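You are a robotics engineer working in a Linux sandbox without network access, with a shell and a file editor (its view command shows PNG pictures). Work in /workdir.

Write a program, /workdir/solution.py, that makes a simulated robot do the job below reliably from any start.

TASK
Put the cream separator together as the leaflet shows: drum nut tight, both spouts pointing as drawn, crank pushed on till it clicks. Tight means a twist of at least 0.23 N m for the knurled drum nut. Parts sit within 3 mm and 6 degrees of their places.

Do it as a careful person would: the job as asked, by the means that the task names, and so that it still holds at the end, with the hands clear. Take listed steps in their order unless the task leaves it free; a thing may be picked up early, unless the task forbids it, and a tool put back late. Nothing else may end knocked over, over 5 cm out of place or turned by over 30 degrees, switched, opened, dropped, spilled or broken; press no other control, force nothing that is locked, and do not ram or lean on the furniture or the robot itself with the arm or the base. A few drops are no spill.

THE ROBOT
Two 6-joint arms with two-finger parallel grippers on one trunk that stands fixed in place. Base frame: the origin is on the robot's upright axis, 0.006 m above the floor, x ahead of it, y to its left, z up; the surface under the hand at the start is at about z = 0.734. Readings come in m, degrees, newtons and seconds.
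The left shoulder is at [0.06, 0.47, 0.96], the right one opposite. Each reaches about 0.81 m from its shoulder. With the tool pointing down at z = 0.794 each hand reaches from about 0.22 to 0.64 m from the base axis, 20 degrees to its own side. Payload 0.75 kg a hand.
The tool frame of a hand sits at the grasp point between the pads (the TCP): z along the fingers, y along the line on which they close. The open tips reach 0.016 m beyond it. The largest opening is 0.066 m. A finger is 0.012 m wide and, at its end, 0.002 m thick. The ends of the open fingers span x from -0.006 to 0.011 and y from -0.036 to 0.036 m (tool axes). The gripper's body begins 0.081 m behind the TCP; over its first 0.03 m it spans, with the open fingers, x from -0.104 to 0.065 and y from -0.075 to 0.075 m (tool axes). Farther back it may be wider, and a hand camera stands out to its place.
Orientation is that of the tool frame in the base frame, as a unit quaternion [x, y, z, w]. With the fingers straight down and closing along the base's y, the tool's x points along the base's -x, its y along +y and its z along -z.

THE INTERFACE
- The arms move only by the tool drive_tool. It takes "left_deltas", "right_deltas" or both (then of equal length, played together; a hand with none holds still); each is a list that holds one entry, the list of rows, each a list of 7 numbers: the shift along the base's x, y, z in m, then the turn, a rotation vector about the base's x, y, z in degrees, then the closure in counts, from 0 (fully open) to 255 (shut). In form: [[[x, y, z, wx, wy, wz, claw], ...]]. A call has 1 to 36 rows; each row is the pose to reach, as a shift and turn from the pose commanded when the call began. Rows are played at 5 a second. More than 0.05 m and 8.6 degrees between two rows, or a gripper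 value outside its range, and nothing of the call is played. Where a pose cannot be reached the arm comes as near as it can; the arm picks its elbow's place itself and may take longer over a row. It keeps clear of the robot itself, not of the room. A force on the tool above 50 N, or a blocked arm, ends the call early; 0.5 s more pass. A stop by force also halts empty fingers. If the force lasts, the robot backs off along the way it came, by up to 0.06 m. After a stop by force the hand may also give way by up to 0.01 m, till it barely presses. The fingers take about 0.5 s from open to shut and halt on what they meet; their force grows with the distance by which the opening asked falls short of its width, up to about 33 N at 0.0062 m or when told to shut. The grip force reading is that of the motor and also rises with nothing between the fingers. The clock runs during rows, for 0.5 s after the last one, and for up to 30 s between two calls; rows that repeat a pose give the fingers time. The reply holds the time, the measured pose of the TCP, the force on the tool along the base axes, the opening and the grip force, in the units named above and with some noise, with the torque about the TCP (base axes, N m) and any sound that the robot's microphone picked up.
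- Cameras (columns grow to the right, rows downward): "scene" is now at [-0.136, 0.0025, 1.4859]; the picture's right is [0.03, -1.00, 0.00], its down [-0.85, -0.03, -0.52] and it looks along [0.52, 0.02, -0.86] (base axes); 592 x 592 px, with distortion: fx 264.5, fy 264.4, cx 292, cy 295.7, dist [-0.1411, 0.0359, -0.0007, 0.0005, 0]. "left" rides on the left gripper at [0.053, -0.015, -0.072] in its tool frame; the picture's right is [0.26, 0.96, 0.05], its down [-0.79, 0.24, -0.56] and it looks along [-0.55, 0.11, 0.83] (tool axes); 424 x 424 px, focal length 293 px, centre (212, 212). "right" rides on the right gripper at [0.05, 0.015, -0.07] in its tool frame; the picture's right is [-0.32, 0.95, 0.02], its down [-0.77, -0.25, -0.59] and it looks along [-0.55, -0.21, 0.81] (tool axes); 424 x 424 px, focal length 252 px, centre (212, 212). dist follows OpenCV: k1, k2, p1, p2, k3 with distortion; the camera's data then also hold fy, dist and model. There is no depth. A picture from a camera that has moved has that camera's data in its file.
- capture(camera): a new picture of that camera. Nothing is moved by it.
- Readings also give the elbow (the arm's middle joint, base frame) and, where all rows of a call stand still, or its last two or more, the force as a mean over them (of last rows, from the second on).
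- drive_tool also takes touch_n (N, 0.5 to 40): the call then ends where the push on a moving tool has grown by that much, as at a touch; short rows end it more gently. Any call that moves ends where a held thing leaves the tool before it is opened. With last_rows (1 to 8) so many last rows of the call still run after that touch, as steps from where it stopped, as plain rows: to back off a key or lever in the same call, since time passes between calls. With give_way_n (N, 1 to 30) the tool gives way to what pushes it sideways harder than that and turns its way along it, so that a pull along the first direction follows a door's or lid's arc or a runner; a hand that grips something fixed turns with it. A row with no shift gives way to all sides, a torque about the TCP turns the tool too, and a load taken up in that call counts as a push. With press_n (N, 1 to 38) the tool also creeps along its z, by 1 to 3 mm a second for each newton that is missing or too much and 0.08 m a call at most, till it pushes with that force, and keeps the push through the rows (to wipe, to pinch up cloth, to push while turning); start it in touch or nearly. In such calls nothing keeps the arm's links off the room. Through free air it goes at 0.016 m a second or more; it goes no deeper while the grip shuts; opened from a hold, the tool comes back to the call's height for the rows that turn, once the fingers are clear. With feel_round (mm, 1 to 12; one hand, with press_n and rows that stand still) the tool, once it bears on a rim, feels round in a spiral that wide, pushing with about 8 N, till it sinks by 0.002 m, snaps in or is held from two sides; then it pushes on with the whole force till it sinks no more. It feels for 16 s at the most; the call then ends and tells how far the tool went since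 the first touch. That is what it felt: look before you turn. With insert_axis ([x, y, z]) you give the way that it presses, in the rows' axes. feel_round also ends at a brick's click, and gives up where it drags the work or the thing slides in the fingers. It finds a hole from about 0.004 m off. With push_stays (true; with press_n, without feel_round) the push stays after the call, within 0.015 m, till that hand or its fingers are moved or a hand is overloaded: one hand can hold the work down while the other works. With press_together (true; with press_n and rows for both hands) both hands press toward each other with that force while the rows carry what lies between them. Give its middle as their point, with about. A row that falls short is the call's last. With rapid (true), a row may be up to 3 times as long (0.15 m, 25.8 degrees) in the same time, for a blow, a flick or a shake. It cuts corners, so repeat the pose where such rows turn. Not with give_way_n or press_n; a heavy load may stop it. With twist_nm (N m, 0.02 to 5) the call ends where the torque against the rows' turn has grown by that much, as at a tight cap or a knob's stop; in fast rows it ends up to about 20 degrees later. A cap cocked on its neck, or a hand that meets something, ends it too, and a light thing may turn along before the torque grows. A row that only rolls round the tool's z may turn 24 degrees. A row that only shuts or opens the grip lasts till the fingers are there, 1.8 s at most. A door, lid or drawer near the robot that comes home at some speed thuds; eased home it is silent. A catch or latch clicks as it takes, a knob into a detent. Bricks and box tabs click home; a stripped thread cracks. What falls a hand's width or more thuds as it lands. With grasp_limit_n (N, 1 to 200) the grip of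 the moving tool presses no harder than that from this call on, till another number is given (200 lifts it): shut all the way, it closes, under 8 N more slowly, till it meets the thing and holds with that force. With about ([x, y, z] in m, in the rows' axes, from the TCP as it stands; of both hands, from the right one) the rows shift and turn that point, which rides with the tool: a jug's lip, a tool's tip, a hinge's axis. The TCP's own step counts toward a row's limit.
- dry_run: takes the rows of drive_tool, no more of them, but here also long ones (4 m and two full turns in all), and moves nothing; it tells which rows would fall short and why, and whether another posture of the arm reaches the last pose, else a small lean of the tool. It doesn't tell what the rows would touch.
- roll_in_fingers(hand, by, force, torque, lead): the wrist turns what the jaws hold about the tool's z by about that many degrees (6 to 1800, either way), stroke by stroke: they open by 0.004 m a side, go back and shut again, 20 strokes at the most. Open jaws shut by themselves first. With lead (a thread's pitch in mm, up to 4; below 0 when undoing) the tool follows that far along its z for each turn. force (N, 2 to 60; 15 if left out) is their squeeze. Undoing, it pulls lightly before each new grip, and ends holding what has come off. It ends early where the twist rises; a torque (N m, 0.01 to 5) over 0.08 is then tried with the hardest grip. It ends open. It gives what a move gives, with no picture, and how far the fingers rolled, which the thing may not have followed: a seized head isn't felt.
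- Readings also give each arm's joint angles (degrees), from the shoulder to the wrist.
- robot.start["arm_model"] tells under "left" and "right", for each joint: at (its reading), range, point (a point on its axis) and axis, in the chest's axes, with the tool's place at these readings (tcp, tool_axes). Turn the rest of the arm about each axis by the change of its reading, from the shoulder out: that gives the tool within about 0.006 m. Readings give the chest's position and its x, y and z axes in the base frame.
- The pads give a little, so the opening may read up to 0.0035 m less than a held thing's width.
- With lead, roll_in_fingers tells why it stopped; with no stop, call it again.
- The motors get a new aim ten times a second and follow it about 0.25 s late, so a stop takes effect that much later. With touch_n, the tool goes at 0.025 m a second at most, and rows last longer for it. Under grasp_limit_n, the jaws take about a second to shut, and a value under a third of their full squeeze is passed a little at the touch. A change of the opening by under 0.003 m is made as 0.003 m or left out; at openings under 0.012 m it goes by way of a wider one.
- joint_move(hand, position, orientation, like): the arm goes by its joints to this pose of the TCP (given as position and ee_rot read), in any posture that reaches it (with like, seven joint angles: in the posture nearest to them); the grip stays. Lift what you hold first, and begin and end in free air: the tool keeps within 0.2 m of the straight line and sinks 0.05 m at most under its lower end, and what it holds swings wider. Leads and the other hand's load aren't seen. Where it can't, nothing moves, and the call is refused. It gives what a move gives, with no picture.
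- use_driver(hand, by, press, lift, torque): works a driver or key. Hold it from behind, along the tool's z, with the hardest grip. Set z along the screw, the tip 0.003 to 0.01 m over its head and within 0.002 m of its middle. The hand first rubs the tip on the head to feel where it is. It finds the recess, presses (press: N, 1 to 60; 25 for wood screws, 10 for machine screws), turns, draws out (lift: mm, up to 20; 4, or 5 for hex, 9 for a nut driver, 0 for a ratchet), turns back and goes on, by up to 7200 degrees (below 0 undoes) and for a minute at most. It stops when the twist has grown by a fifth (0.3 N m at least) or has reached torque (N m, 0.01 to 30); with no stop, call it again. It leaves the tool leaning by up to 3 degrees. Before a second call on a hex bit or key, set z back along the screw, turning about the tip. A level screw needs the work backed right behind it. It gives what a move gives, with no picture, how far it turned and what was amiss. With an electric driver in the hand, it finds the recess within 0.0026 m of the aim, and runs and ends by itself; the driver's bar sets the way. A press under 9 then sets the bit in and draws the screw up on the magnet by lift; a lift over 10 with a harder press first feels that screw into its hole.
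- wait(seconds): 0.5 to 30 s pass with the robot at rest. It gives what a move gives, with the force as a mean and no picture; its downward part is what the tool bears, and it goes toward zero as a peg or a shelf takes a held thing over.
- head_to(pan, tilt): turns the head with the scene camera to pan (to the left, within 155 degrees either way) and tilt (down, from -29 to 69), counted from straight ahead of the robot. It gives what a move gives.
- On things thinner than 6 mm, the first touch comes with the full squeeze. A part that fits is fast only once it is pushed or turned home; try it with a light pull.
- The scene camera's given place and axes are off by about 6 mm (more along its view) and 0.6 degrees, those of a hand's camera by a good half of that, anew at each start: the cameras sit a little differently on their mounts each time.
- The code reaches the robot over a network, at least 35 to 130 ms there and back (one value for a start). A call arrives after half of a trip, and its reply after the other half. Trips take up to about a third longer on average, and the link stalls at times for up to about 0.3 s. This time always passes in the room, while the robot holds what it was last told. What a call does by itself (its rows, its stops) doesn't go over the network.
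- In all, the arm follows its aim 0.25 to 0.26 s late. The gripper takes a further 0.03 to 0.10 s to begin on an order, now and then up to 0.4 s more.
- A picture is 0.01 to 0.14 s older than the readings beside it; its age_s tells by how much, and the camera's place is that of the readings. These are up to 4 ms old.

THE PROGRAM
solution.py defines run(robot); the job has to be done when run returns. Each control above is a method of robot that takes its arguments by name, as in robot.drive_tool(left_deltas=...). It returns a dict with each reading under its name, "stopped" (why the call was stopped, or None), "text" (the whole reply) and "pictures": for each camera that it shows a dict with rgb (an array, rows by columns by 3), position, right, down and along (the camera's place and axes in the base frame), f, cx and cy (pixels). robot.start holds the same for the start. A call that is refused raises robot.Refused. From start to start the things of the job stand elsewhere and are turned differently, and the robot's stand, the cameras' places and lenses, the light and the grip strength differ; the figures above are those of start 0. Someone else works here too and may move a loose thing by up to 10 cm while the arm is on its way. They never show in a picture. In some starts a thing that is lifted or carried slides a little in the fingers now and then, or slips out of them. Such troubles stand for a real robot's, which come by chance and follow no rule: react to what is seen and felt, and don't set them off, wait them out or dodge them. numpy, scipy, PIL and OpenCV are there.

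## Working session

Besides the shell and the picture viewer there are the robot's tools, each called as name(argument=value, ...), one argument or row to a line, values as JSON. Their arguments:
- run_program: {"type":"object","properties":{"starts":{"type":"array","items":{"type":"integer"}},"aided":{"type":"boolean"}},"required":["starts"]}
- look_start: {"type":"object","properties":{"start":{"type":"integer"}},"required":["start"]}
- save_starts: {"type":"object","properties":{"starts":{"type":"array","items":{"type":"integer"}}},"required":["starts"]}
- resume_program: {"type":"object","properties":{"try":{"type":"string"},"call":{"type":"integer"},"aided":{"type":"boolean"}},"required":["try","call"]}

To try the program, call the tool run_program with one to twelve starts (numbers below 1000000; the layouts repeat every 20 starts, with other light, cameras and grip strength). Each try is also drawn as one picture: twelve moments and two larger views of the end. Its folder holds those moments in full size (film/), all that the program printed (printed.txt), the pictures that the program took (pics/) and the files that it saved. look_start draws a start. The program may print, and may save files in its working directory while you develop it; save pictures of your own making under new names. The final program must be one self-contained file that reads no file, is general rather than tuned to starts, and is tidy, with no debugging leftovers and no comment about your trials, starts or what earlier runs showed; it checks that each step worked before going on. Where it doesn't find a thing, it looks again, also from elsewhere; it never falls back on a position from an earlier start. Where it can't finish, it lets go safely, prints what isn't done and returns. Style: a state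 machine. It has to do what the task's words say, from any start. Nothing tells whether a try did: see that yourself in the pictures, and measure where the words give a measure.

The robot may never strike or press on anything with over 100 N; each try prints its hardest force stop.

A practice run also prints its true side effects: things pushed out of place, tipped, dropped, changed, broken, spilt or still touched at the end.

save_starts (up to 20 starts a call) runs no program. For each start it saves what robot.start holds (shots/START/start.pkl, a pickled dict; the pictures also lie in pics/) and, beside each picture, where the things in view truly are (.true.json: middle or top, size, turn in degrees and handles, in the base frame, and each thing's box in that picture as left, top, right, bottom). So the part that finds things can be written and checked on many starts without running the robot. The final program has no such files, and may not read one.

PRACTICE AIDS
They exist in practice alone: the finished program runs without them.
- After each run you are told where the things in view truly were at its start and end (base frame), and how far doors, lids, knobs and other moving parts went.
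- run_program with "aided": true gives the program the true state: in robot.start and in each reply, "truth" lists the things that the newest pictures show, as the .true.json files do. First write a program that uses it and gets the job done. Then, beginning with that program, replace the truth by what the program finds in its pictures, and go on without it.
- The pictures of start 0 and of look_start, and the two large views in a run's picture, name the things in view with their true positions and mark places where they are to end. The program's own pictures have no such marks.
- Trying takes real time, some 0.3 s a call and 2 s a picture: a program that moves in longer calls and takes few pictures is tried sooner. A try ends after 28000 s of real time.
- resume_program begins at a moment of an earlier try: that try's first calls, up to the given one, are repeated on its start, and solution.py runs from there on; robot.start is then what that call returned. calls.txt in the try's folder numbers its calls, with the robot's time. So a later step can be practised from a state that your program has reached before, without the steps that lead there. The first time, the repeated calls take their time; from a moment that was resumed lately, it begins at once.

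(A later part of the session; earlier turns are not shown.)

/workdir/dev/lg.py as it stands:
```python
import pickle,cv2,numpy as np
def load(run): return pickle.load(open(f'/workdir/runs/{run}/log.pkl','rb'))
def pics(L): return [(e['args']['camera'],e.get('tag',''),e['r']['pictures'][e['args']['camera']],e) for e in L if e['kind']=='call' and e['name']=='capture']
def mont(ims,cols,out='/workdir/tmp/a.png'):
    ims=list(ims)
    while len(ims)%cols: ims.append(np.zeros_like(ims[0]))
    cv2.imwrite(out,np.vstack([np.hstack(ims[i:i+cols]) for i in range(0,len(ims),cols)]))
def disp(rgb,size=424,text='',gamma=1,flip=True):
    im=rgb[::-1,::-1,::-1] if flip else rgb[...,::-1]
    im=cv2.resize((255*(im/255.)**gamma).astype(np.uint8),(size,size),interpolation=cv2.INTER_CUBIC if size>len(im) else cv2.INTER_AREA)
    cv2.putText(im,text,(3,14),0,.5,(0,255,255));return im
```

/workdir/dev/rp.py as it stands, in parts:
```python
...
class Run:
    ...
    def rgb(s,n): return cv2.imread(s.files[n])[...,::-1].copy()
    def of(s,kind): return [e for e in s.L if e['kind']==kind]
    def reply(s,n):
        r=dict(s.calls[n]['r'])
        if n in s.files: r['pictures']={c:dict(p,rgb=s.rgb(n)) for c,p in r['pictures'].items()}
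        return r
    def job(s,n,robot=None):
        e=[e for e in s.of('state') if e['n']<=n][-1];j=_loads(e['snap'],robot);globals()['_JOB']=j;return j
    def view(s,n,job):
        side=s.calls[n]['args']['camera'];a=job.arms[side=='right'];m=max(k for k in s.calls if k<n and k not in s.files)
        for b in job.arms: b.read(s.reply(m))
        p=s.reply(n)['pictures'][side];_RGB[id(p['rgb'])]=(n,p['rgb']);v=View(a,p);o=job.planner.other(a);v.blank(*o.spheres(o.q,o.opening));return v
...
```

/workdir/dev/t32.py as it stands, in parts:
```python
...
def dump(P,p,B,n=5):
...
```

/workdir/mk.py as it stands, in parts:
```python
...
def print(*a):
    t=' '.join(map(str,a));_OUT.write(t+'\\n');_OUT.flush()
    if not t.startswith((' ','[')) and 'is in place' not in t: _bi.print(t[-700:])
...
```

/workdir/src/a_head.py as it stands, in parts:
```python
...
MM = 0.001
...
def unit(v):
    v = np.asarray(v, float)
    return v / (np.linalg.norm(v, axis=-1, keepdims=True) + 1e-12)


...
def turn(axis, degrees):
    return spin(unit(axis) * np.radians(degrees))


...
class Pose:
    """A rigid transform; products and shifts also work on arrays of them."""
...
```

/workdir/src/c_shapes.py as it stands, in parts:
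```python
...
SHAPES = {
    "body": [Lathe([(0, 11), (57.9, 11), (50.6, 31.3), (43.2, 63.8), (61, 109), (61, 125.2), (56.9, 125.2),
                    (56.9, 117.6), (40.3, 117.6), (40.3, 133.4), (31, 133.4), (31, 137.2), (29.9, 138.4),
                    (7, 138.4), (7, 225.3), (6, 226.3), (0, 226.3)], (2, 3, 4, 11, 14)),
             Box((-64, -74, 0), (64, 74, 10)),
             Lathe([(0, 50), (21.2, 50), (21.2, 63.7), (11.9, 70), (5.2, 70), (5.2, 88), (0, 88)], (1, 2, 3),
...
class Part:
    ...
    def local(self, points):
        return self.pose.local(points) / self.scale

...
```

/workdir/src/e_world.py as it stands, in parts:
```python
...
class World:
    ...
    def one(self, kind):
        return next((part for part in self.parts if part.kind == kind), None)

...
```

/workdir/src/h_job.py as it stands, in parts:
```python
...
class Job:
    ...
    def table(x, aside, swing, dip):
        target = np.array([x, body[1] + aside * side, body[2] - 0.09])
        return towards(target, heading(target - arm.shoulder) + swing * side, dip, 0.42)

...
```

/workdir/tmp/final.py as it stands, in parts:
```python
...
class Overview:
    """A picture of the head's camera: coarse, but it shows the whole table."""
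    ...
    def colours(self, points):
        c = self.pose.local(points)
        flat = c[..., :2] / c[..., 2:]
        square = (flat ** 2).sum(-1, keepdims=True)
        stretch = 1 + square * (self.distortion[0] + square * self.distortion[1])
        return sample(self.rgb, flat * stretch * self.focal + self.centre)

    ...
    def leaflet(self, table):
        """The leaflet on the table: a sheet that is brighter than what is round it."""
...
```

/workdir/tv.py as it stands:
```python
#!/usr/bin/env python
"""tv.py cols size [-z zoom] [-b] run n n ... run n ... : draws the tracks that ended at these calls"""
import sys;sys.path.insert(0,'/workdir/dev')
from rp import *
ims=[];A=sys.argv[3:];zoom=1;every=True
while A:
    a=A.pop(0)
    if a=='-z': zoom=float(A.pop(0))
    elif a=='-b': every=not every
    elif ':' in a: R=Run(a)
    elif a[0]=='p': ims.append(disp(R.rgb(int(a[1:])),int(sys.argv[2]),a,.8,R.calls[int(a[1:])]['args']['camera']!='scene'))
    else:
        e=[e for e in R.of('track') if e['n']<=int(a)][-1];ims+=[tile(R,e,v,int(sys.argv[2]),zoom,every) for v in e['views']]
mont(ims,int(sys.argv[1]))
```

```bash
cd /workdir && sed -n 260,290p src/h_job.py; grep -n capture runs/056_start306/calls.txt | head -50; cat dev/rp.py
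```

```text
            for view in self.look(arm, mark, distance, dip, views):
                views.append(view)
                reading = read_drawing(view, leaflet)
                if reading is None:
                    continue
                for other in readings:
                    if abs(wrap(reading - other)).max() < 4:
                        self.bearings = dict(zip(SPOUTS, other + wrap(reading - other) / 2))
                        note(kind="bearings", a=reading, b=other)
                        return self.choose
                readings.append(reading)
        return self.read_leaflet

    def choose(self):
        """Picks the next part, the hand and the grip; where one grip won't do, by way of a spot on the table."""
        if self.unchecked and not self.quitting:
            return self.check_spout
        if self.done == len(STEPS) or self.quitting:
            return self.finish
        kind, planner = STEPS[self.done], self.planner
        attempt = self.count("place the " + kind, 16)
        parts = [part for part in self.world.parts if part.kind == kind and part.place != "machine"]
        parts = [part for part in parts if part.place == "askew"] or sorted(parts, key=lambda part: part.pose.p[0])
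        if self.world.missing(STEPS)[kind] or self.world.missing(STEPS) and not self.done and attempt == 1:
            return self.search
        for part in self.world.parts:
            for_later = part.place == "table" and part.kind != kind and part.kind in STEPS[self.done:]
            if for_later and self.due(part) <= self.done:
                self.part = part
                return self.set_aside
        self.plan, self.part = Plan(np.inf), parts[0]
4:4 3.5 s capture
6:6 7.4 s capture
8:8 10.8 s capture
10:10 14.3 s capture
12:12 20.5 s capture
14:14 23.8 s capture
16:16 28.4 s capture
18:18 32.1 s capture
20:20 35.7 s capture
22:22 41.4 s capture
24:24 48.0 s capture
26:26 51.0 s capture
28:28 54.7 s capture
30:30 59.6 s capture
33:33 67.8 s capture
35:35 71.3 s capture
37:37 74.5 s capture
39:39 78.5 s capture
41:41 80.2 s capture
43:43 82.7 s capture
45:45 85.1 s capture
47:47 87.2 s capture
49:49 90.3 s capture
51:51 94.0 s capture
53:53 96.2 s capture
55:55 100.1 s capture
57:57 103.2 s capture
60:60 144.8 s capture
62:62 149.3 s capture
64:64 155.4 s capture
66:66 160.1 s capture
68:68 164.6 s capture
70:70 168.2 s capture
72:72 172.9 s capture
74:74 179.1 s capture
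76:76 183.8 s capture
78:78 189.3 s capture
80:80 194.0 s capture
82:82 198.4 s capture
84:84 204.7 s capture
86:86 209.2 s capture
88:88 214.3 s capture
import sys,glob,time,json,os,pickle,re
os.environ['OPENBLAS_NUM_THREADS']='1'
sys.path.insert(0,'/workdir/dev')
from lg import mont,disp
for _f in sorted(glob.glob('/workdir/src/*.py'))+['/workdir/dev/harness.py']: exec(compile(open(_f).read(),_f,'exec'))
class Run:
    def __init__(s,name):
        s.dir=sorted(glob.glob('/workdir/runs/'+name.replace(':','_start')))[-1];s.L=pickle.load(open(s.dir+'/log.pkl','rb'))
        s.calls={e['n']:e for e in s.L if e['kind']=='call'};caps=[n for n,e in s.calls.items() if e['name']=='capture']
        fs=sorted((f for f in glob.glob(s.dir+'/pics/*.png')),key=lambda f:int(os.path.basename(f).split('_')[0]));s.files=dict(zip(caps[::-1],fs[::-1]))
    def rgb(s,n): return cv2.imread(s.files[n])[...,::-1].copy()
    def of(s,kind): return [e for e in s.L if e['kind']==kind]
    def reply(s,n):
        r=dict(s.calls[n]['r'])
        if n in s.files: r['pictures']={c:dict(p,rgb=s.rgb(n)) for c,p in r['pictures'].items()}
        return r
    def job(s,n,robot=None):
        e=[e for e in s.of('state') if e['n']<=n][-1];j=_loads(e['snap'],robot);globals()['_JOB']=j;return j
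    def view(s,n,job):
        side=s.calls[n]['args']['camera'];a=job.arms[side=='right'];m=max(k for k in s.calls if k<n and k not in s.files)
        for b in job.arms: b.read(s.reply(m))
        p=s.reply(n)['pictures'][side];_RGB[id(p['rgb'])]=(n,p['rgb']);v=View(a,p);o=job.planner.other(a);v.blank(*o.spheres(o.q,o.opening));return v
    def truth(s,n,name=''):
        return [t for t in s.calls[n]['r'].get('truth',[]) if name in t['name']]
def tile(run,e,vd,size=400,zoom=1.,every=True):
    v=View.__new__(View);v.rgb=run.rgb(vd['n']);v.size=np.array(v.rgb.shape[1::-1]);v.pose=Pose(vd['p'],vd['R']);v.focal=vd['f'];v.centre=vd['c'];v.free=np.unpackbits(vd['free'])[:v.rgb[...,0].size].reshape(v.rgb.shape[:2])>0
    p=Part(e['part'][0],Pose(*e['part'][1:]),e['scale']);others=[Part(k,Pose(a,R),1 if k=='leaflet' else e['scale']) for k,a,R,pl in e['parts']]
    return paint(v,p,others,size,zoom,'%d %s %s %d'%(vd['n'],vd['side'][0],p.kind,max(e['merits'])*100),every)
def paint(v,p,others,size=400,zoom=1.,text='',every=True):
    half=np.clip((max(p.solids[0].radius,.06 if p.kind=='crank' else 0)*1.3+.025)*v.focal/max(v.pose.local(p.middle)[2],.03)/zoom,20,212);c=np.clip(v.project(p.middle),half,424-half);k=size/2/half
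    M=np.array([[-k,0,size/2+k*c[0]],[0,-k,size/2+k*c[1]]]);im=cv2.warpAffine((255*(v.rgb[...,::-1]/255.)**.8).astype(np.uint8),M,(size,size),flags=cv2.INTER_CUBIC)
    for ps,col in((others,(255,0,255)),([p],(0,255,0))) if every else ():
        if ps:
          for u in v.outline(ps,others+[p],spacing=max(2.5,7/k**.6))[1]@M[:,:2].T+M[:,2]: cv2.circle(im,tuple(map(int,np.round(u*16))),10,col,-1,cv2.LINE_AA,4)
    cv2.putText(im,text,(3,14),0,.5,(0,255,255));return im
def layout(n): return _loads(open('/workdir/dev/w/%s.pkl'%n,'rb').read())
def topview(w,text='',k=360):
    im=np.full((int(.8*k),int(1.5*k),3),255,np.uint8);P=lambda p:np.c_[(.75-p[:,1])*k,(.98-p[:,0])*k].round().astype(int)
    col={'ring':(0,0,255),'carrier':(255,0,0),'top disc':(0,140,160),'cover':(80,80,80),'milk spout':(200,200,0),'cream spout':(0,220,255),'chamber':(0,160,0),'float':(255,0,255),'body':(0,0,150),'nut':(0,100,255),'plug':(150,0,100),'crank':(0,0,0)}
    for a in w.arms:
        for r in(.6,.7,.78): cv2.circle(im,P(a.shoulder[None])[0].tolist(),int(r*k),(230,210,210))
    for p in w.parts:
        for u in P(p.surface(.005)): cv2.circle(im,u.tolist(),1,col.get(p.kind,(190,190,190)),-1)
    cv2.rectangle(im,(0,0),im.shape[1::-1],0);cv2.putText(im,text,(4,16),0,.55,0);return im
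```

```bash
cd /workdir && ./tv.py 3 460 056:306 p4 p60 p62 p64 p66 p68 2>&1 | tail -3
```

```text
(no output)
```

View /workdir/tmp/a.png

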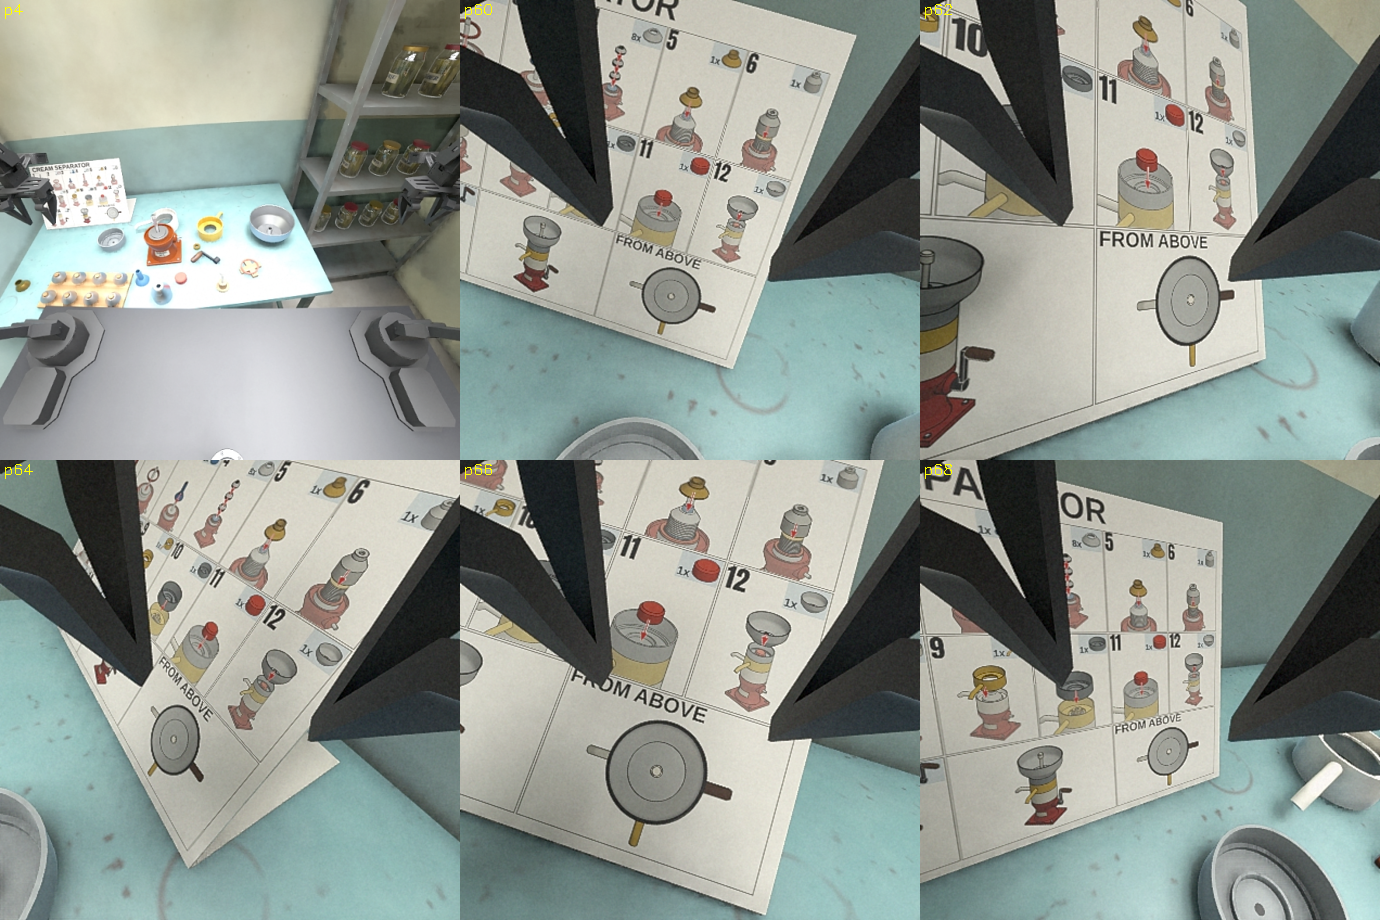

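```bash
cd /workdir && cat > dev/t70.py <<'E'
import sys;sys.path.insert(0,'/workdir/dev')
from rp import *
R=Run(sys.argv[1]);j=R.job(int(sys.argv[2]))
L=j.leaflet
print('leaflet',L.pose.p.round(3),np.degrees(np.arctan2(L.pose.R[0,1]*-1,L.pose.R[1,1])).round(1),L.scale,'table',j.world.bench.pose.p.round(3),np.degrees(np.arctan2(j.world.bench.pose.R[1,0],j.world.bench.pose.R[0,0])).round(1), 'body', j.world.one('body').pose.p.round(3))
ims=[]
ov=Overview(R.reply(4)['pictures']['scene'])
im=R.rgb(4)[...,::-1].copy();im=cv2.resize(im,None,fx=2,fy=2,interpolation=cv2.INTER_CUBIC)
def pr(points):
    c=ov.pose.local(points);flat=c[...,:2]/c[...,2:];sq=(flat**2).sum(-1,keepdims=True)
    return flat*(1+sq*(ov.distortion[0]+sq*ov.distortion[1]))*ov.focal+ov.centre
(_, right, bottom), (_, left, top) = SHAPES["leaflet"][0].ends
C=np.array([(0, right, bottom), (0, right, top), (0, left, top), (0, left, bottom)])
P=L.pose(np.linspace(C,np.roll(C,-1,0),30).reshape(-1,3)*L.scale)
for u in pr(P): cv2.circle(im,tuple((u*2+.5).round().astype(int).tolist()),1,(0,0,255),-1)
(near, right, _), (far, left, _) = SHAPES["table"][0].ends
C=np.array([(near, right, 0), (far, right, 0), (far, left, 0), (near, left, 0)])
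for u in pr(j.world.bench.pose(np.linspace(C,np.roll(C,-1,0),60).reshape(-1,3))): cv2.circle(im,tuple((u*2+.5).round().astype(int).tolist()),1,(255,0,255),-1)
cv2.imwrite('/workdir/tmp/a.png',im[300:900,:1000])
E
python dev/t70.py 056:306 60; grep -n '"leaflet"' -A3 src/c_shapes.py; grep -i leaflet -r shots/6/*.true.json shots/6/pics/*.true.json 2>/dev/null | head -3 | cut -c1-600; sed -n 1,60p src/e_world.py
```

```text
leaflet [0.7 0.7 0.7] 6.8 0.9099999999999999 table [0.5 0.3 0.7] 6.8 body [0.5 0.3 0.7]
159:    "leaflet": [Box((0, -199, 3), (2, 199, 292))],
160-    "table": [Box((-275, -650, -30), (455, 650, 0))],
161-    "walls": [Box((-900, 675, -750), (520, 875, 1500)), Box((480, -1200, -750), (680, 875, 1500)),
162-              Box((50, -1200, -750), (520, -675, 1500))],


# ---------------------------------------------------------------- what is known of the room

def doubt(shift_mm, turn_degrees):
    """Standard deviations of a pose; each argument is one number, or one for each axis."""
    return np.r_[np.broadcast_to(shift_mm, 3) * MM, np.radians(np.broadcast_to(turn_degrees, 3))] + 1e-7


ON_TABLE = doubt((20, 20, 0), (0, 0, 20))
ROUGH_CAMERA, STEADY_CAMERA = doubt(1.0, 0.3), doubt(0.3, 0.08)
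SURE = 0.3  # the agreement with the pictures above which a part counts as found


class World:
    """The parts, their common scale, the table's height and the arms' errors, all fitted to the pictures."""

    def __init__(self, arms):
        self.arms = arms
        self.parts = []
        self.scale, self.table = 1.0, 0.74  # nominal, till they are measured
        self.room = [Part("robot", Pose(), 1.0)]  # what else is in the arms' way
        self.bench = None  # the table's top

    def one(self, kind):
        return next((part for part in self.parts if part.kind == kind), None)

    def area(self):
        """The middle and the half sizes of the stretch of table in which parts are looked for."""
        return (0.51, self.one("body").pose.p[1]), (0.34, 0.7)

    def laid(self, kind, xy, yaw=0.0):
        height = self.table + RESTS_AT.get(kind, 0) * MM * self.scale
        return Part(kind, Pose([xy[0], xy[1], height], turn(Z, yaw)), self.scale)

    def fit(self, views, loose, reaches, fixed=(), calibrate=False, hiding=None):
        """Moves the loose parts ({part: doubt}) and the cameras till the outlines lie on the edges."""
        parts, hiding = [*loose, *fixed], self.parts if hiding is None else hiding
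        moved = np.zeros(6 * len(loose))
        shared = 36 if calibrate else 0
        size = shared + 6 * len(loose)
        sigma = np.concatenate([Arm.DOUBT, Arm.DOUBT, [0.05, 0.02]] * calibrate + [*loose.values(), []])
        for reach in reaches:
            wanted = np.concatenate([-self.arms[0].errors, -self.arms[1].errors, [0, 0]] * calibrate + [-moved])
            terms = [self.terms(view, parts, hiding, len(loose), shared, reach) for view in views]
            left = [term[2] for term in terms]
            for _ in range(4):
                normal, right, own = np.diag(sigma ** -2.0), wanted / sigma ** 2, []
                for view, (lens, rest, offset, weight), residual in zip(views, terms, left):
                    w = weight / (1 + (residual / (0.3 * reach)) ** 2) ** 2
                    cross = (lens.T * w) @ rest
                    pull = lens.T @ (w * offset) + (view.anchor - view.nudge) / view.doubt ** 2
                    solved = np.linalg.solve((lens.T * w) @ lens + np.diag(view.doubt ** -2.0), np.c_[pull, cross])
                    normal = normal + (rest.T * w) @ rest - cross.T @ solved[:, 1:]
                    right = right + rest.T @ (w * offset) - cross.T @ solved[:, 0]
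                    own.append(solved)
                step = np.linalg.solve(normal, right) if size else right
                nudges = [solved[:, 0] - solved[:, 1:] @ step for solved in own]
                left = [term[2] - term[0] @ nudge - term[1] @ step for term, nudge in zip(terms, nudges)]
            if calibrate:
```

View /workdir/tmp/a.png

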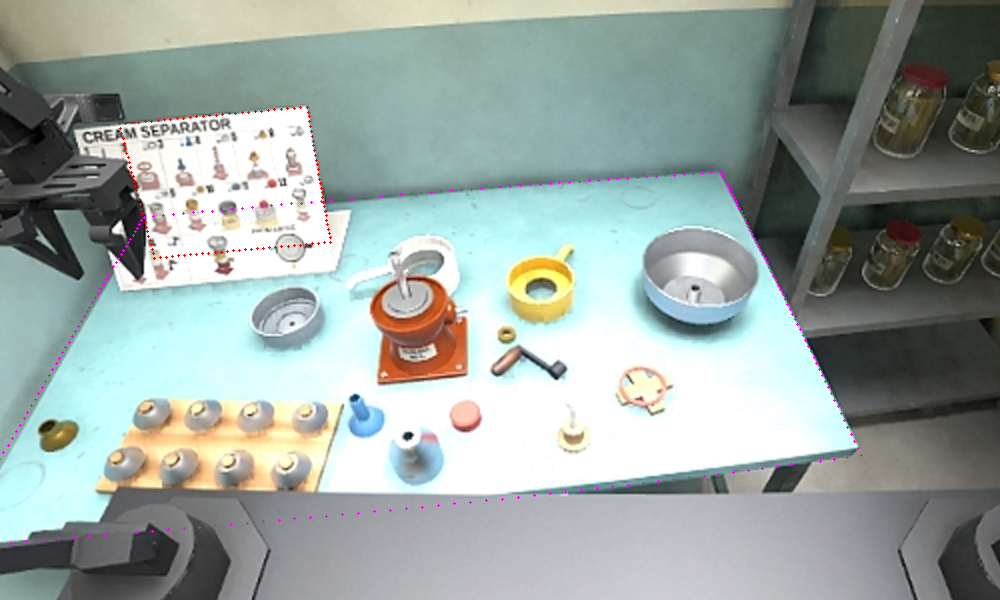

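```bash
cd /workdir && cat > dev/t71.py <<'E'
"""collects scene pictures, bench poses and leaflet views of all logs"""
import sys;sys.path.insert(0,'/workdir/dev')
from rp import *
out=[];seen=set()
for d in sorted(glob.glob('/workdir/runs/*_start*'),reverse=True):
    if not os.path.exists(d+'/log.pkl'): continue
    name=os.path.basename(d).replace('_start',':');st=name.split(':')[1]
    if st in seen: continue
    try:
        R=Run(name)
        es=[e for e in R.of('state') if e['state']=='read_leaflet']
        if not es: continue
        n0=es[0]['n'];n1=min(e['n'] for e in R.of('state') if e['n']>n0)
        j=R.job(n0)
        sc=[n for n in R.files if R.calls[n]['args']['camera']=='scene' and n<n0]
        pic=R.reply(max(sc))['pictures']['scene']
        vs=[]
        for n in sorted(R.files):
            if n0<n<=n1:
                v=R.view(n,j);vs.append(dict(n=n,rgb=v.rgb,p=v.pose.p,R=v.pose.R,f=v.focal,c=v.centre,free=v.free))
        b=j.world.one('body').pose
        out.append(dict(name=name,pic=pic,body=(b.p,b.R),scale=j.world.scale,old=(j.leaflet.pose.p,j.leaflet.pose.R,j.leaflet.scale),views=vs));seen.add(st)
    except Exception as e: print(name,'skip',repr(e)[:80])
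pickle.dump(out,open('/workdir/dev/leaf.pkl','wb'));print([o['name'] for o in out])
E
time python dev/t71.py | tail -30
```

```text
027:9 skip AttributeError("'Job' object has no attribute 'leaflet'")
027:8 skip AttributeError("'Job' object has no attribute 'leaflet'")
027:7 skip AttributeError("'Job' object has no attribute 'leaflet'")
027:6 skip AttributeError("'Job' object has no attribute 'leaflet'")
027:4 skip AttributeError("'Job' object has no attribute 'leaflet'")
027:3 skip AttributeError("'Job' object has no attribute 'leaflet'")
027:2 skip AttributeError("'Job' object has no attribute 'leaflet'")
027:1 skip AttributeError("'Job' object has no attribute 'leaflet'")
['056:318', '056:317', '056:309', '056:308', '056:306', '056:305', '056:303', '056:302', '056:301', '056:300', '050:315', '050:311', '048:256', '048:244', '047:238', '047:237', '047:229', '047:228', '047:226', '047:225', '047:223', '047:222', '047:221', '047:220', '045:239', '045:236', '045:235', '045:234', '045:233', '045:232', '045:231', '045:230', '045:227', '045:224', '037:218', '037:217', '037:209', '037:208', '037:206', '037:205', '037:203', '037:202', '037:201', '037:200', '029:219', '029:216', '029:215', '029:214', '029:213', '029:212', '029:211', '029:210', '029:207', '029:204', '028:119', '028:118', '028:117', '028:116', '028:115', '028:113', '028:111', '028:110', '028:107', '028:100']
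real	0m8.035s
user	0m5.360s
sys	0m0.726s
```

```bash
cd /workdir && cat > dev/t72.py <<'E'
import sys;sys.path.insert(0,'/workdir/dev')
from rp import *
np.set_printoptions(precision=3,suppress=True)
D=pickle.load(open('/workdir/dev/leaf.pkl','rb'))
(_, right, bottom), (_, left, top) = SHAPES["leaflet"][0].ends
C=np.array([(0, right, bottom), (0, right, top), (0, left, top), (0, left, bottom)])
def fit(ov,table,caps):
    maps=[table.R @ turn(Z, yaw) @ turn(Y, 30) * scale for yaw, scale in product(range(-10, 11, 2), np.arange(0.88, 1.2, 0.03))]
    places=table(list(product(np.arange(0.05, 0.42, 0.008), np.arange(-0.5, 0.5, 0.008), [0])))
    ends = np.roll(C, -1, axis=0);edges = np.linspace(C, ends, 14)[1:-1];outward = unit(np.roll(ends - C, 1, axis=0))
    rings = np.vstack([edges + outward * out * MM for out in (-14, -5, 5, 14)]).reshape(-1, 3)
    S=[]
    for M in maps:
        l=np.log(ov.colours(places[:, None] + rings @ M.T)[...,0]+20).reshape(len(places),4,-1)
        c=(l[:,0]+l[:,1]-l[:,2]-l[:,3])/2
        S.append([np.clip(c,-k,k).mean(1)/k for k in caps])
    S=np.array(S);out=[]
    for i in range(len(caps)):
        k,pl=np.unravel_index(S[:,i].argmax(),S[:,i].shape);far=np.linalg.norm(places-places[pl],axis=1)>.06
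        out.append((maps[k],places[pl],S[k,i,pl],S[:,i][:,far].max()))
    return out
res=[]
for o in D[int(sys.argv[1])::2]:
    ov=Overview(o['pic']);table=ov.table(Pose(*o['body']))
    r=fit(ov,table,(9,.35,.2,.1));s='%s sc %.2f'%(o['name'],o['scale'])
    for M,p,a,b in r:
        sc=np.linalg.norm(M[0]);Rr=table.R.T@M/sc
        s+=' | %4d %4d %3d %.2f %.2f/%.2f'%(*(table.local(p)[:2]*1000),np.degrees(np.arctan2(-Rr[0,1],Rr[1,1])).round(),sc,a,b)
    print(s,flush=True)
E
(python dev/t72.py 0 > tmp/l0.txt &  python dev/t72.py 1 > tmp/l1.txt; wait); cat tmp/l0.txt tmp/l1.txt | awk '{split($1,a,":"); print a[2]%20, $0}' | sort -n
```

```text
0 028:100 sc 1.05 |  249  412  -2 1.00 0.07/0.04 |  241  412  -2 1.00 0.98/0.61 |  241  412  -4 1.00 1.00/0.65 |  241  412  -6 1.03 1.00/0.69
0 037:200 sc 1.05 |  249  412  -2 1.00 0.07/0.04 |  249  412   0 1.00 0.98/0.60 |  249  412  -2 1.00 1.00/0.68 |  241  412  -4 1.00 1.00/0.72
0 047:220 sc 1.05 |  242  396   0 0.97 0.08/0.04 |  234  396   0 0.97 0.99/0.59 |  234  396  -2 0.97 1.00/0.64 |  234  404  -4 0.97 1.00/0.68
0 056:300 sc 1.05 |  250  404  -2 0.97 0.08/0.04 |  250  404  -4 1.00 0.98/0.60 |  250  404  -4 1.00 1.00/0.67 |  242  412  -6 1.00 1.00/0.73
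1 037:201 sc 1.02 |  242  388  -2 1.12 0.07/0.05 |  242  388  -2 1.15 0.98/0.65 |  242  388  -2 1.15 1.00/0.68 |  242  380  -2 1.12 1.00/0.70
1 047:221 sc 1.02 |  233  404   0 1.12 0.08/0.05 |  225  404   0 1.12 0.99/0.65 |  225  412  -4 1.15 1.00/0.71 |  225  420  -6 1.15 1.00/0.75
1 056:301 sc 1.02 |  242  396  -2 1.12 0.08/0.04 |  234  388   0 1.12 1.00/0.62 |  233  396  -4 1.15 1.00/0.67 |  234  404  -6 1.12 1.00/0.72
2 037:202 sc 0.97 |  241  404   0 1.00 0.07/0.04 |  233  404  -2 1.03 0.99/0.61 |  233  404  -4 1.03 1.00/0.66 |  233  404  -4 1.03 1.00/0.70
2 047:222 sc 0.97 |  234  396  -2 1.00 0.06/0.04 |  242  396   0 0.97 0.94/0.57 |  234  396   0 1.00 0.96/0.64 |  242  396   0 0.97 0.99/0.70
2 056:302 sc 0.97 |  241  404   0 1.00 0.08/0.04 |  241  404   0 1.00 1.00/0.62 |  241  412  -4 1.03 1.00/0.64 |  241  412  -6 1.03 1.00/0.68
3 037:203 sc 1.01 |  242  412  -2 1.00 0.07/0.04 |  234  404   0 1.00 0.99/0.63 |  249  412  -2 0.97 1.00/0.66 |  241  420  -6 1.00 1.00/0.70
3 047:223 sc 1.01 |  242  420   0 0.97 0.08/0.04 |  241  412   2 0.97 0.99/0.59 |  242  420  -2 0.97 1.00/0.62 |  242  428  -4 0.97 1.00/0.67
3 056:303 sc 1.01 |  250  428  -2 1.00 0.07/0.04 |  242  412   2 1.00 0.99/0.57 |  242  420   0 1.03 1.00/0.64 |  241  436  -4 1.03 1.00/0.68
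4 029:204 sc 0.95 |  233  412   0 1.00 0.09/0.05 |  233  420  -2 1.03 0.98/0.59 |  225  404   0 1.03 1.00/0.67 |  225  420  -4 1.03 1.00/0.68
4 045:224 sc 0.95 |  234  412   0 1.00 0.06/0.03 |  218  404   0 1.00 0.95/0.56 |  218  396   2 1.00 1.00/0.66 |  218  412  -2 1.00 1.00/0.71
4 048:244 sc 0.95 |  217  396   2 0.97 0.08/0.04 |  217  396   4 0.97 0.98/0.61 |  210  396   0 0.97 1.00/0.65 |  209  404  -2 0.97 1.00/0.67
5 037:205 sc 0.93 |  201  436   2 1.09 0.07/0.04 |  201  436   2 1.09 0.99/0.62 |  193  444   0 1.12 1.00/0.70 |  193  444  -2 1.12 1.00/0.73
5 047:225 sc 0.93 |  218  404   2 1.06 0.08/0.04 |  218  396   4 1.06 0.99/0.58 |  218  404   0 1.09 1.00/0.64 |  210  412  -4 1.09 1.00/0.70
5 056:305 sc 0.93 |  209  420  -2 1.09 0.07/0.04 |  209  404   2 1.09 1.00/0.61 |  209  420  -2 1.09 1.00/0.65 |  217  428  -4 1.09 1.00/0.68
6 037:206 sc 0.97 |  210  396   0 1.06 0.06/0.06 |  210  388   0 1.09 0.82/0.73 |  225  404   0 1.06 0.86/0.77 |  225  404   0 1.06 0.92/0.80
6 047:226 sc 0.97 |  218  388   4 0.91 0.06/0.05 |  218  428   2 1.09 0.82/0.72 |  202  396   0 0.94 0.86/0.77 |  202  396   0 0.94 0.92/0.81
6 056:306 sc 0.97 |  298  388   0 0.91 0.05/0.04 |  210  396   0 1.06 0.75/0.70 |  210  396   0 1.06 0.80/0.76 |  218  396   2 1.06 0.84/0.79
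7 028:107 sc 0.94 |  234  428   0 1.15 0.08/0.05 |  226  428   0 1.15 0.98/0.65 |  234  436  -2 1.18 1.00/0.70 |  226  428  -2 1.15 1.00/0.73
7 029:207 sc 0.95 |  226  412   0 1.12 0.07/0.04 |  226  412   0 1.12 0.96/0.62 |  226  412   0 1.12 0.99/0.72 |  226  412   0 1.12 1.00/0.74
7 045:227 sc 0.95 |  233  420   0 1.12 0.08/0.04 |  225  420  -2 1.12 0.98/0.64 |  225  420  -2 1.12 1.00/0.69 |  225  428  -4 1.12 1.00/0.71
8 037:208 sc 1.04 |  274  372  -4 1.03 0.07/0.04 |  274  372  -2 1.03 0.98/0.58 |  266  372  -6 1.03 1.00/0.68 |  266  372  -6 1.03 1.00/0.71
8 047:228 sc 1.04 |  258  372  -4 1.03 0.07/0.04 |  250  372  -4 1.03 0.99/0.60 |  266  372  -4 1.00 1.00/0.64 |  266  380  -6 1.00 1.00/0.69
8 056:308 sc 1.04 |  250  372   0 1.00 0.08/0.05 |  241  372  -2 1.00 0.99/0.63 |  250  380  -4 1.00 1.00/0.65 |  242  388  -6 1.03 1.00/0.70
9 037:209 sc 0.94 |  202  348   0 1.03 0.06/0.03 |  194  348  -2 1.03 0.96/0.56 |  202  356  -2 1.06 1.00/0.67 |  202  356  -4 1.03 1.00/0.73
9 047:229 sc 0.94 |  209  380  -2 1.06 0.08/0.05 |  209  380  -2 1.09 0.96/0.62 |  218  388  -2 1.06 0.99/0.65 |  218  388  -4 1.06 1.00/0.69
9 056:309 sc 0.94 |  210  364  -2 1.03 0.07/0.04 |  218  364  -2 1.03 0.97/0.56 |  210  364  -2 1.03 1.00/0.64 |  210  372  -4 1.03 1.00/0.69
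10 028:110 sc 1.02 |  242  420   0 1.03 0.08/0.05 |  234  420   0 1.03 0.99/0.59 |  234  420  -2 1.03 1.00/0.66 |  234  428  -4 1.03 1.00/0.70
10 029:210 sc 1.02 |  225  420   2 1.00 0.08/0.04 |  225  420   2 1.00 0.98/0.55 |  225  420   2 1.00 1.00/0.65 |  217  436  -4 1.03 1.00/0.69
10 045:230 sc 1.02 |  234  428   0 1.03 0.08/0.05 |  226  420   2 1.03 0.97/0.58 |  226  420   2 1.06 1.00/0.65 |  226  428  -2 1.03 1.00/0.66
11 028:111 sc 0.98 |  233  396  -2 1.15 0.08/0.05 |  225  396   0 1.15 0.98/0.63 |  225  396  -4 1.15 1.00/0.68 |  225  396  -4 1.15 1.00/0.71
11 029:211 sc 0.98 |  210  348   0 1.09 0.07/0.04 |  210  348  -2 1.09 0.98/0.61 |  202  356  -2 1.12 1.00/0.67 |  210  356  -4 1.09 1.00/0.72
11 045:231 sc 0.98 |  218  372  -2 1.12 0.08/0.05 |  218  364   0 1.12 0.98/0.62 |  218  372  -4 1.12 1.00/0.68 |  218  380  -6 1.12 1.00/0.71
11 050:311 sc 0.98 |  226  380  -2 1.12 0.07/0.04 |  226  380   0 1.12 0.98/0.62 |  218  380  -4 1.12 1.00/0.68 |  218  380  -4 1.12 1.00/0.73
12 029:212 sc 0.99 |  234  388   0 1.15 0.09/0.05 |  234  388   0 1.18 1.00/0.65 |  234  388  -2 1.15 1.00/0.70 |  234  396  -4 1.15 1.00/0.73
12 045:232 sc 0.99 |  225  380   0 1.12 0.08/0.04 |  225  372   2 1.12 1.00/0.62 |  217  380  -2 1.12 1.00/0.72 |  217  380  -2 1.12 1.00/0.73
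13 028:113 sc 1.05 |  233  404   2 1.09 0.05/0.03 |  233  404   2 1.09 0.89/0.58 |  233  404   2 1.09 0.96/0.71 |  233  404   2 1.09 1.00/0.76
13 029:213 sc 1.05 |  234  412   0 1.12 0.06/0.04 |  242  412   2 1.09 0.92/0.64 |  242  420   0 1.12 0.99/0.71 |  242  420   0 1.12 1.00/0.76
13 045:233 sc 1.05 |  209  396  -2 1.09 0.07/0.04 |  225  396   2 1.06 0.92/0.65 |  225  404   0 1.09 0.99/0.72 |  225  404  -2 1.09 1.00/0.77
14 029:214 sc 0.96 |  193  340   0 1.12 0.07/0.04 |  193  340   0 1.12 0.98/0.65 |  193  348  -2 1.12 1.00/0.71 |  193  348  -4 1.12 1.00/0.74
14 045:234 sc 0.96 |  202  348   2 1.12 0.08/0.05 |  194  348   0 1.12 0.97/0.63 |  186  348  -2 1.12 0.99/0.69 |  186  356  -4 1.15 1.00/0.73
15 028:115 sc 0.94 |  234  404   0 1.03 0.07/0.04 |  241  404   2 1.00 0.99/0.58 |  241  412  -2 1.03 1.00/0.63 |  234  412  -4 1.03 1.00/0.68
15 029:215 sc 0.94 |  233  412   4 1.00 0.07/0.04 |  241  412   4 1.00 1.00/0.59 |  225  412   0 1.03 1.00/0.66 |  225  420  -2 1.03 1.00/0.73
15 045:235 sc 0.94 |  233  428   2 1.03 0.07/0.04 |  233  428   2 1.03 0.99/0.58 |  233  428   0 1.06 1.00/0.66 |  233  436  -2 1.06 1.00/0.69
15 050:315 sc 0.94 |  250  436   2 1.06 0.07/0.04 |  242  436   2 1.06 0.99/0.58 |  242  436   0 1.06 1.00/0.64 |  242  436  -2 1.06 1.00/0.68
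16 028:116 sc 1.00 |  242  420   0 1.03 0.06/0.04 |  250  420   2 1.03 0.94/0.57 |  234  412   2 1.09 1.00/0.63 |  226  420  -2 1.06 1.00/0.69
16 029:216 sc 1.00 |  242  428   2 1.06 0.08/0.04 |  233  420   2 1.06 0.99/0.64 |  233  436  -4 1.09 1.00/0.66 |  233  436  -4 1.06 1.00/0.72
16 045:236 sc 1.00 |  225  412   2 1.03 0.08/0.04 |  225  412   2 1.03 0.98/0.58 |  225  420  -2 1.03 1.00/0.69 |  225  420  -2 1.03 1.00/0.74
16 048:256 sc 1.00 |  242  412   2 1.03 0.07/0.04 |  242  412   2 1.03 0.97/0.59 |  242  420   0 1.06 1.00/0.65 |  234  420  -4 1.06 1.00/0.70
17 028:117 sc 1.00 |  242  428   0 1.12 0.07/0.04 |  242  428   0 1.12 0.96/0.59 |  242  428  -2 1.12 1.00/0.67 |  242  436  -4 1.12 1.00/0.73
17 037:217 sc 1.00 |  241  420   0 1.12 0.08/0.04 |  241  412   2 1.12 0.99/0.60 |  241  412   2 1.12 1.00/0.66 |  257  436  -4 1.12 1.00/0.74
17 047:237 sc 1.00 |  241  428   2 1.12 0.07/0.04 |  241  428   0 1.15 0.96/0.63 |  233  420   2 1.15 1.00/0.69 |  233  428  -2 1.15 1.00/0.69
17 056:317 sc 1.00 |  234  428   0 1.12 0.08/0.05 |  234  420   0 1.15 1.00/0.66 |  234  420   0 1.15 1.00/0.70 |  226  428  -4 1.12 1.00/0.69
18 028:118 sc 0.92 |  217  380   2 1.06 0.07/0.04 |  217  380   2 1.06 0.98/0.61 |  201  380   0 1.09 1.00/0.68 |  217  396  -4 1.09 1.00/0.71
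18 037:218 sc 0.92 |  217  396   0 1.09 0.08/0.05 |  217  396   2 1.09 0.99/0.64 |  217  396  -2 1.09 1.00/0.70 |  209  388  -2 1.09 1.00/0.74
18 047:238 sc 0.92 |  201  372   0 1.06 0.07/0.05 |  201  364   2 1.09 0.98/0.63 |  201  364   0 1.09 1.00/0.65 |  201  372  -2 1.06 1.00/0.71
18 056:318 sc 0.92 |  209  372   2 1.06 0.07/0.04 |  209  372   2 1.06 0.99/0.57 |  209  380   0 1.06 1.00/0.64 |  201  380  -4 1.09 1.00/0.68
19 028:119 sc 1.00 |  234  372   2 1.12 0.07/0.04 |  234  372   0 1.12 0.98/0.62 |  234  372   0 1.12 1.00/0.67 |  234  388  -4 1.15 1.00/0.72
19 029:219 sc 1.00 |  250  380   2 1.15 0.07/0.04 |  250  380   2 1.15 0.98/0.62 |  258  388   0 1.18 1.00/0.68 |  250  396  -4 1.18 1.00/0.74
19 045:239 sc 1.00 |  242  372   2 1.15 0.08/0.05 |  242  380   0 1.18 0.99/0.61 |  242  380  -2 1.18 1.00/0.66 |  242  380  -4 1.18 1.00/0.70
```

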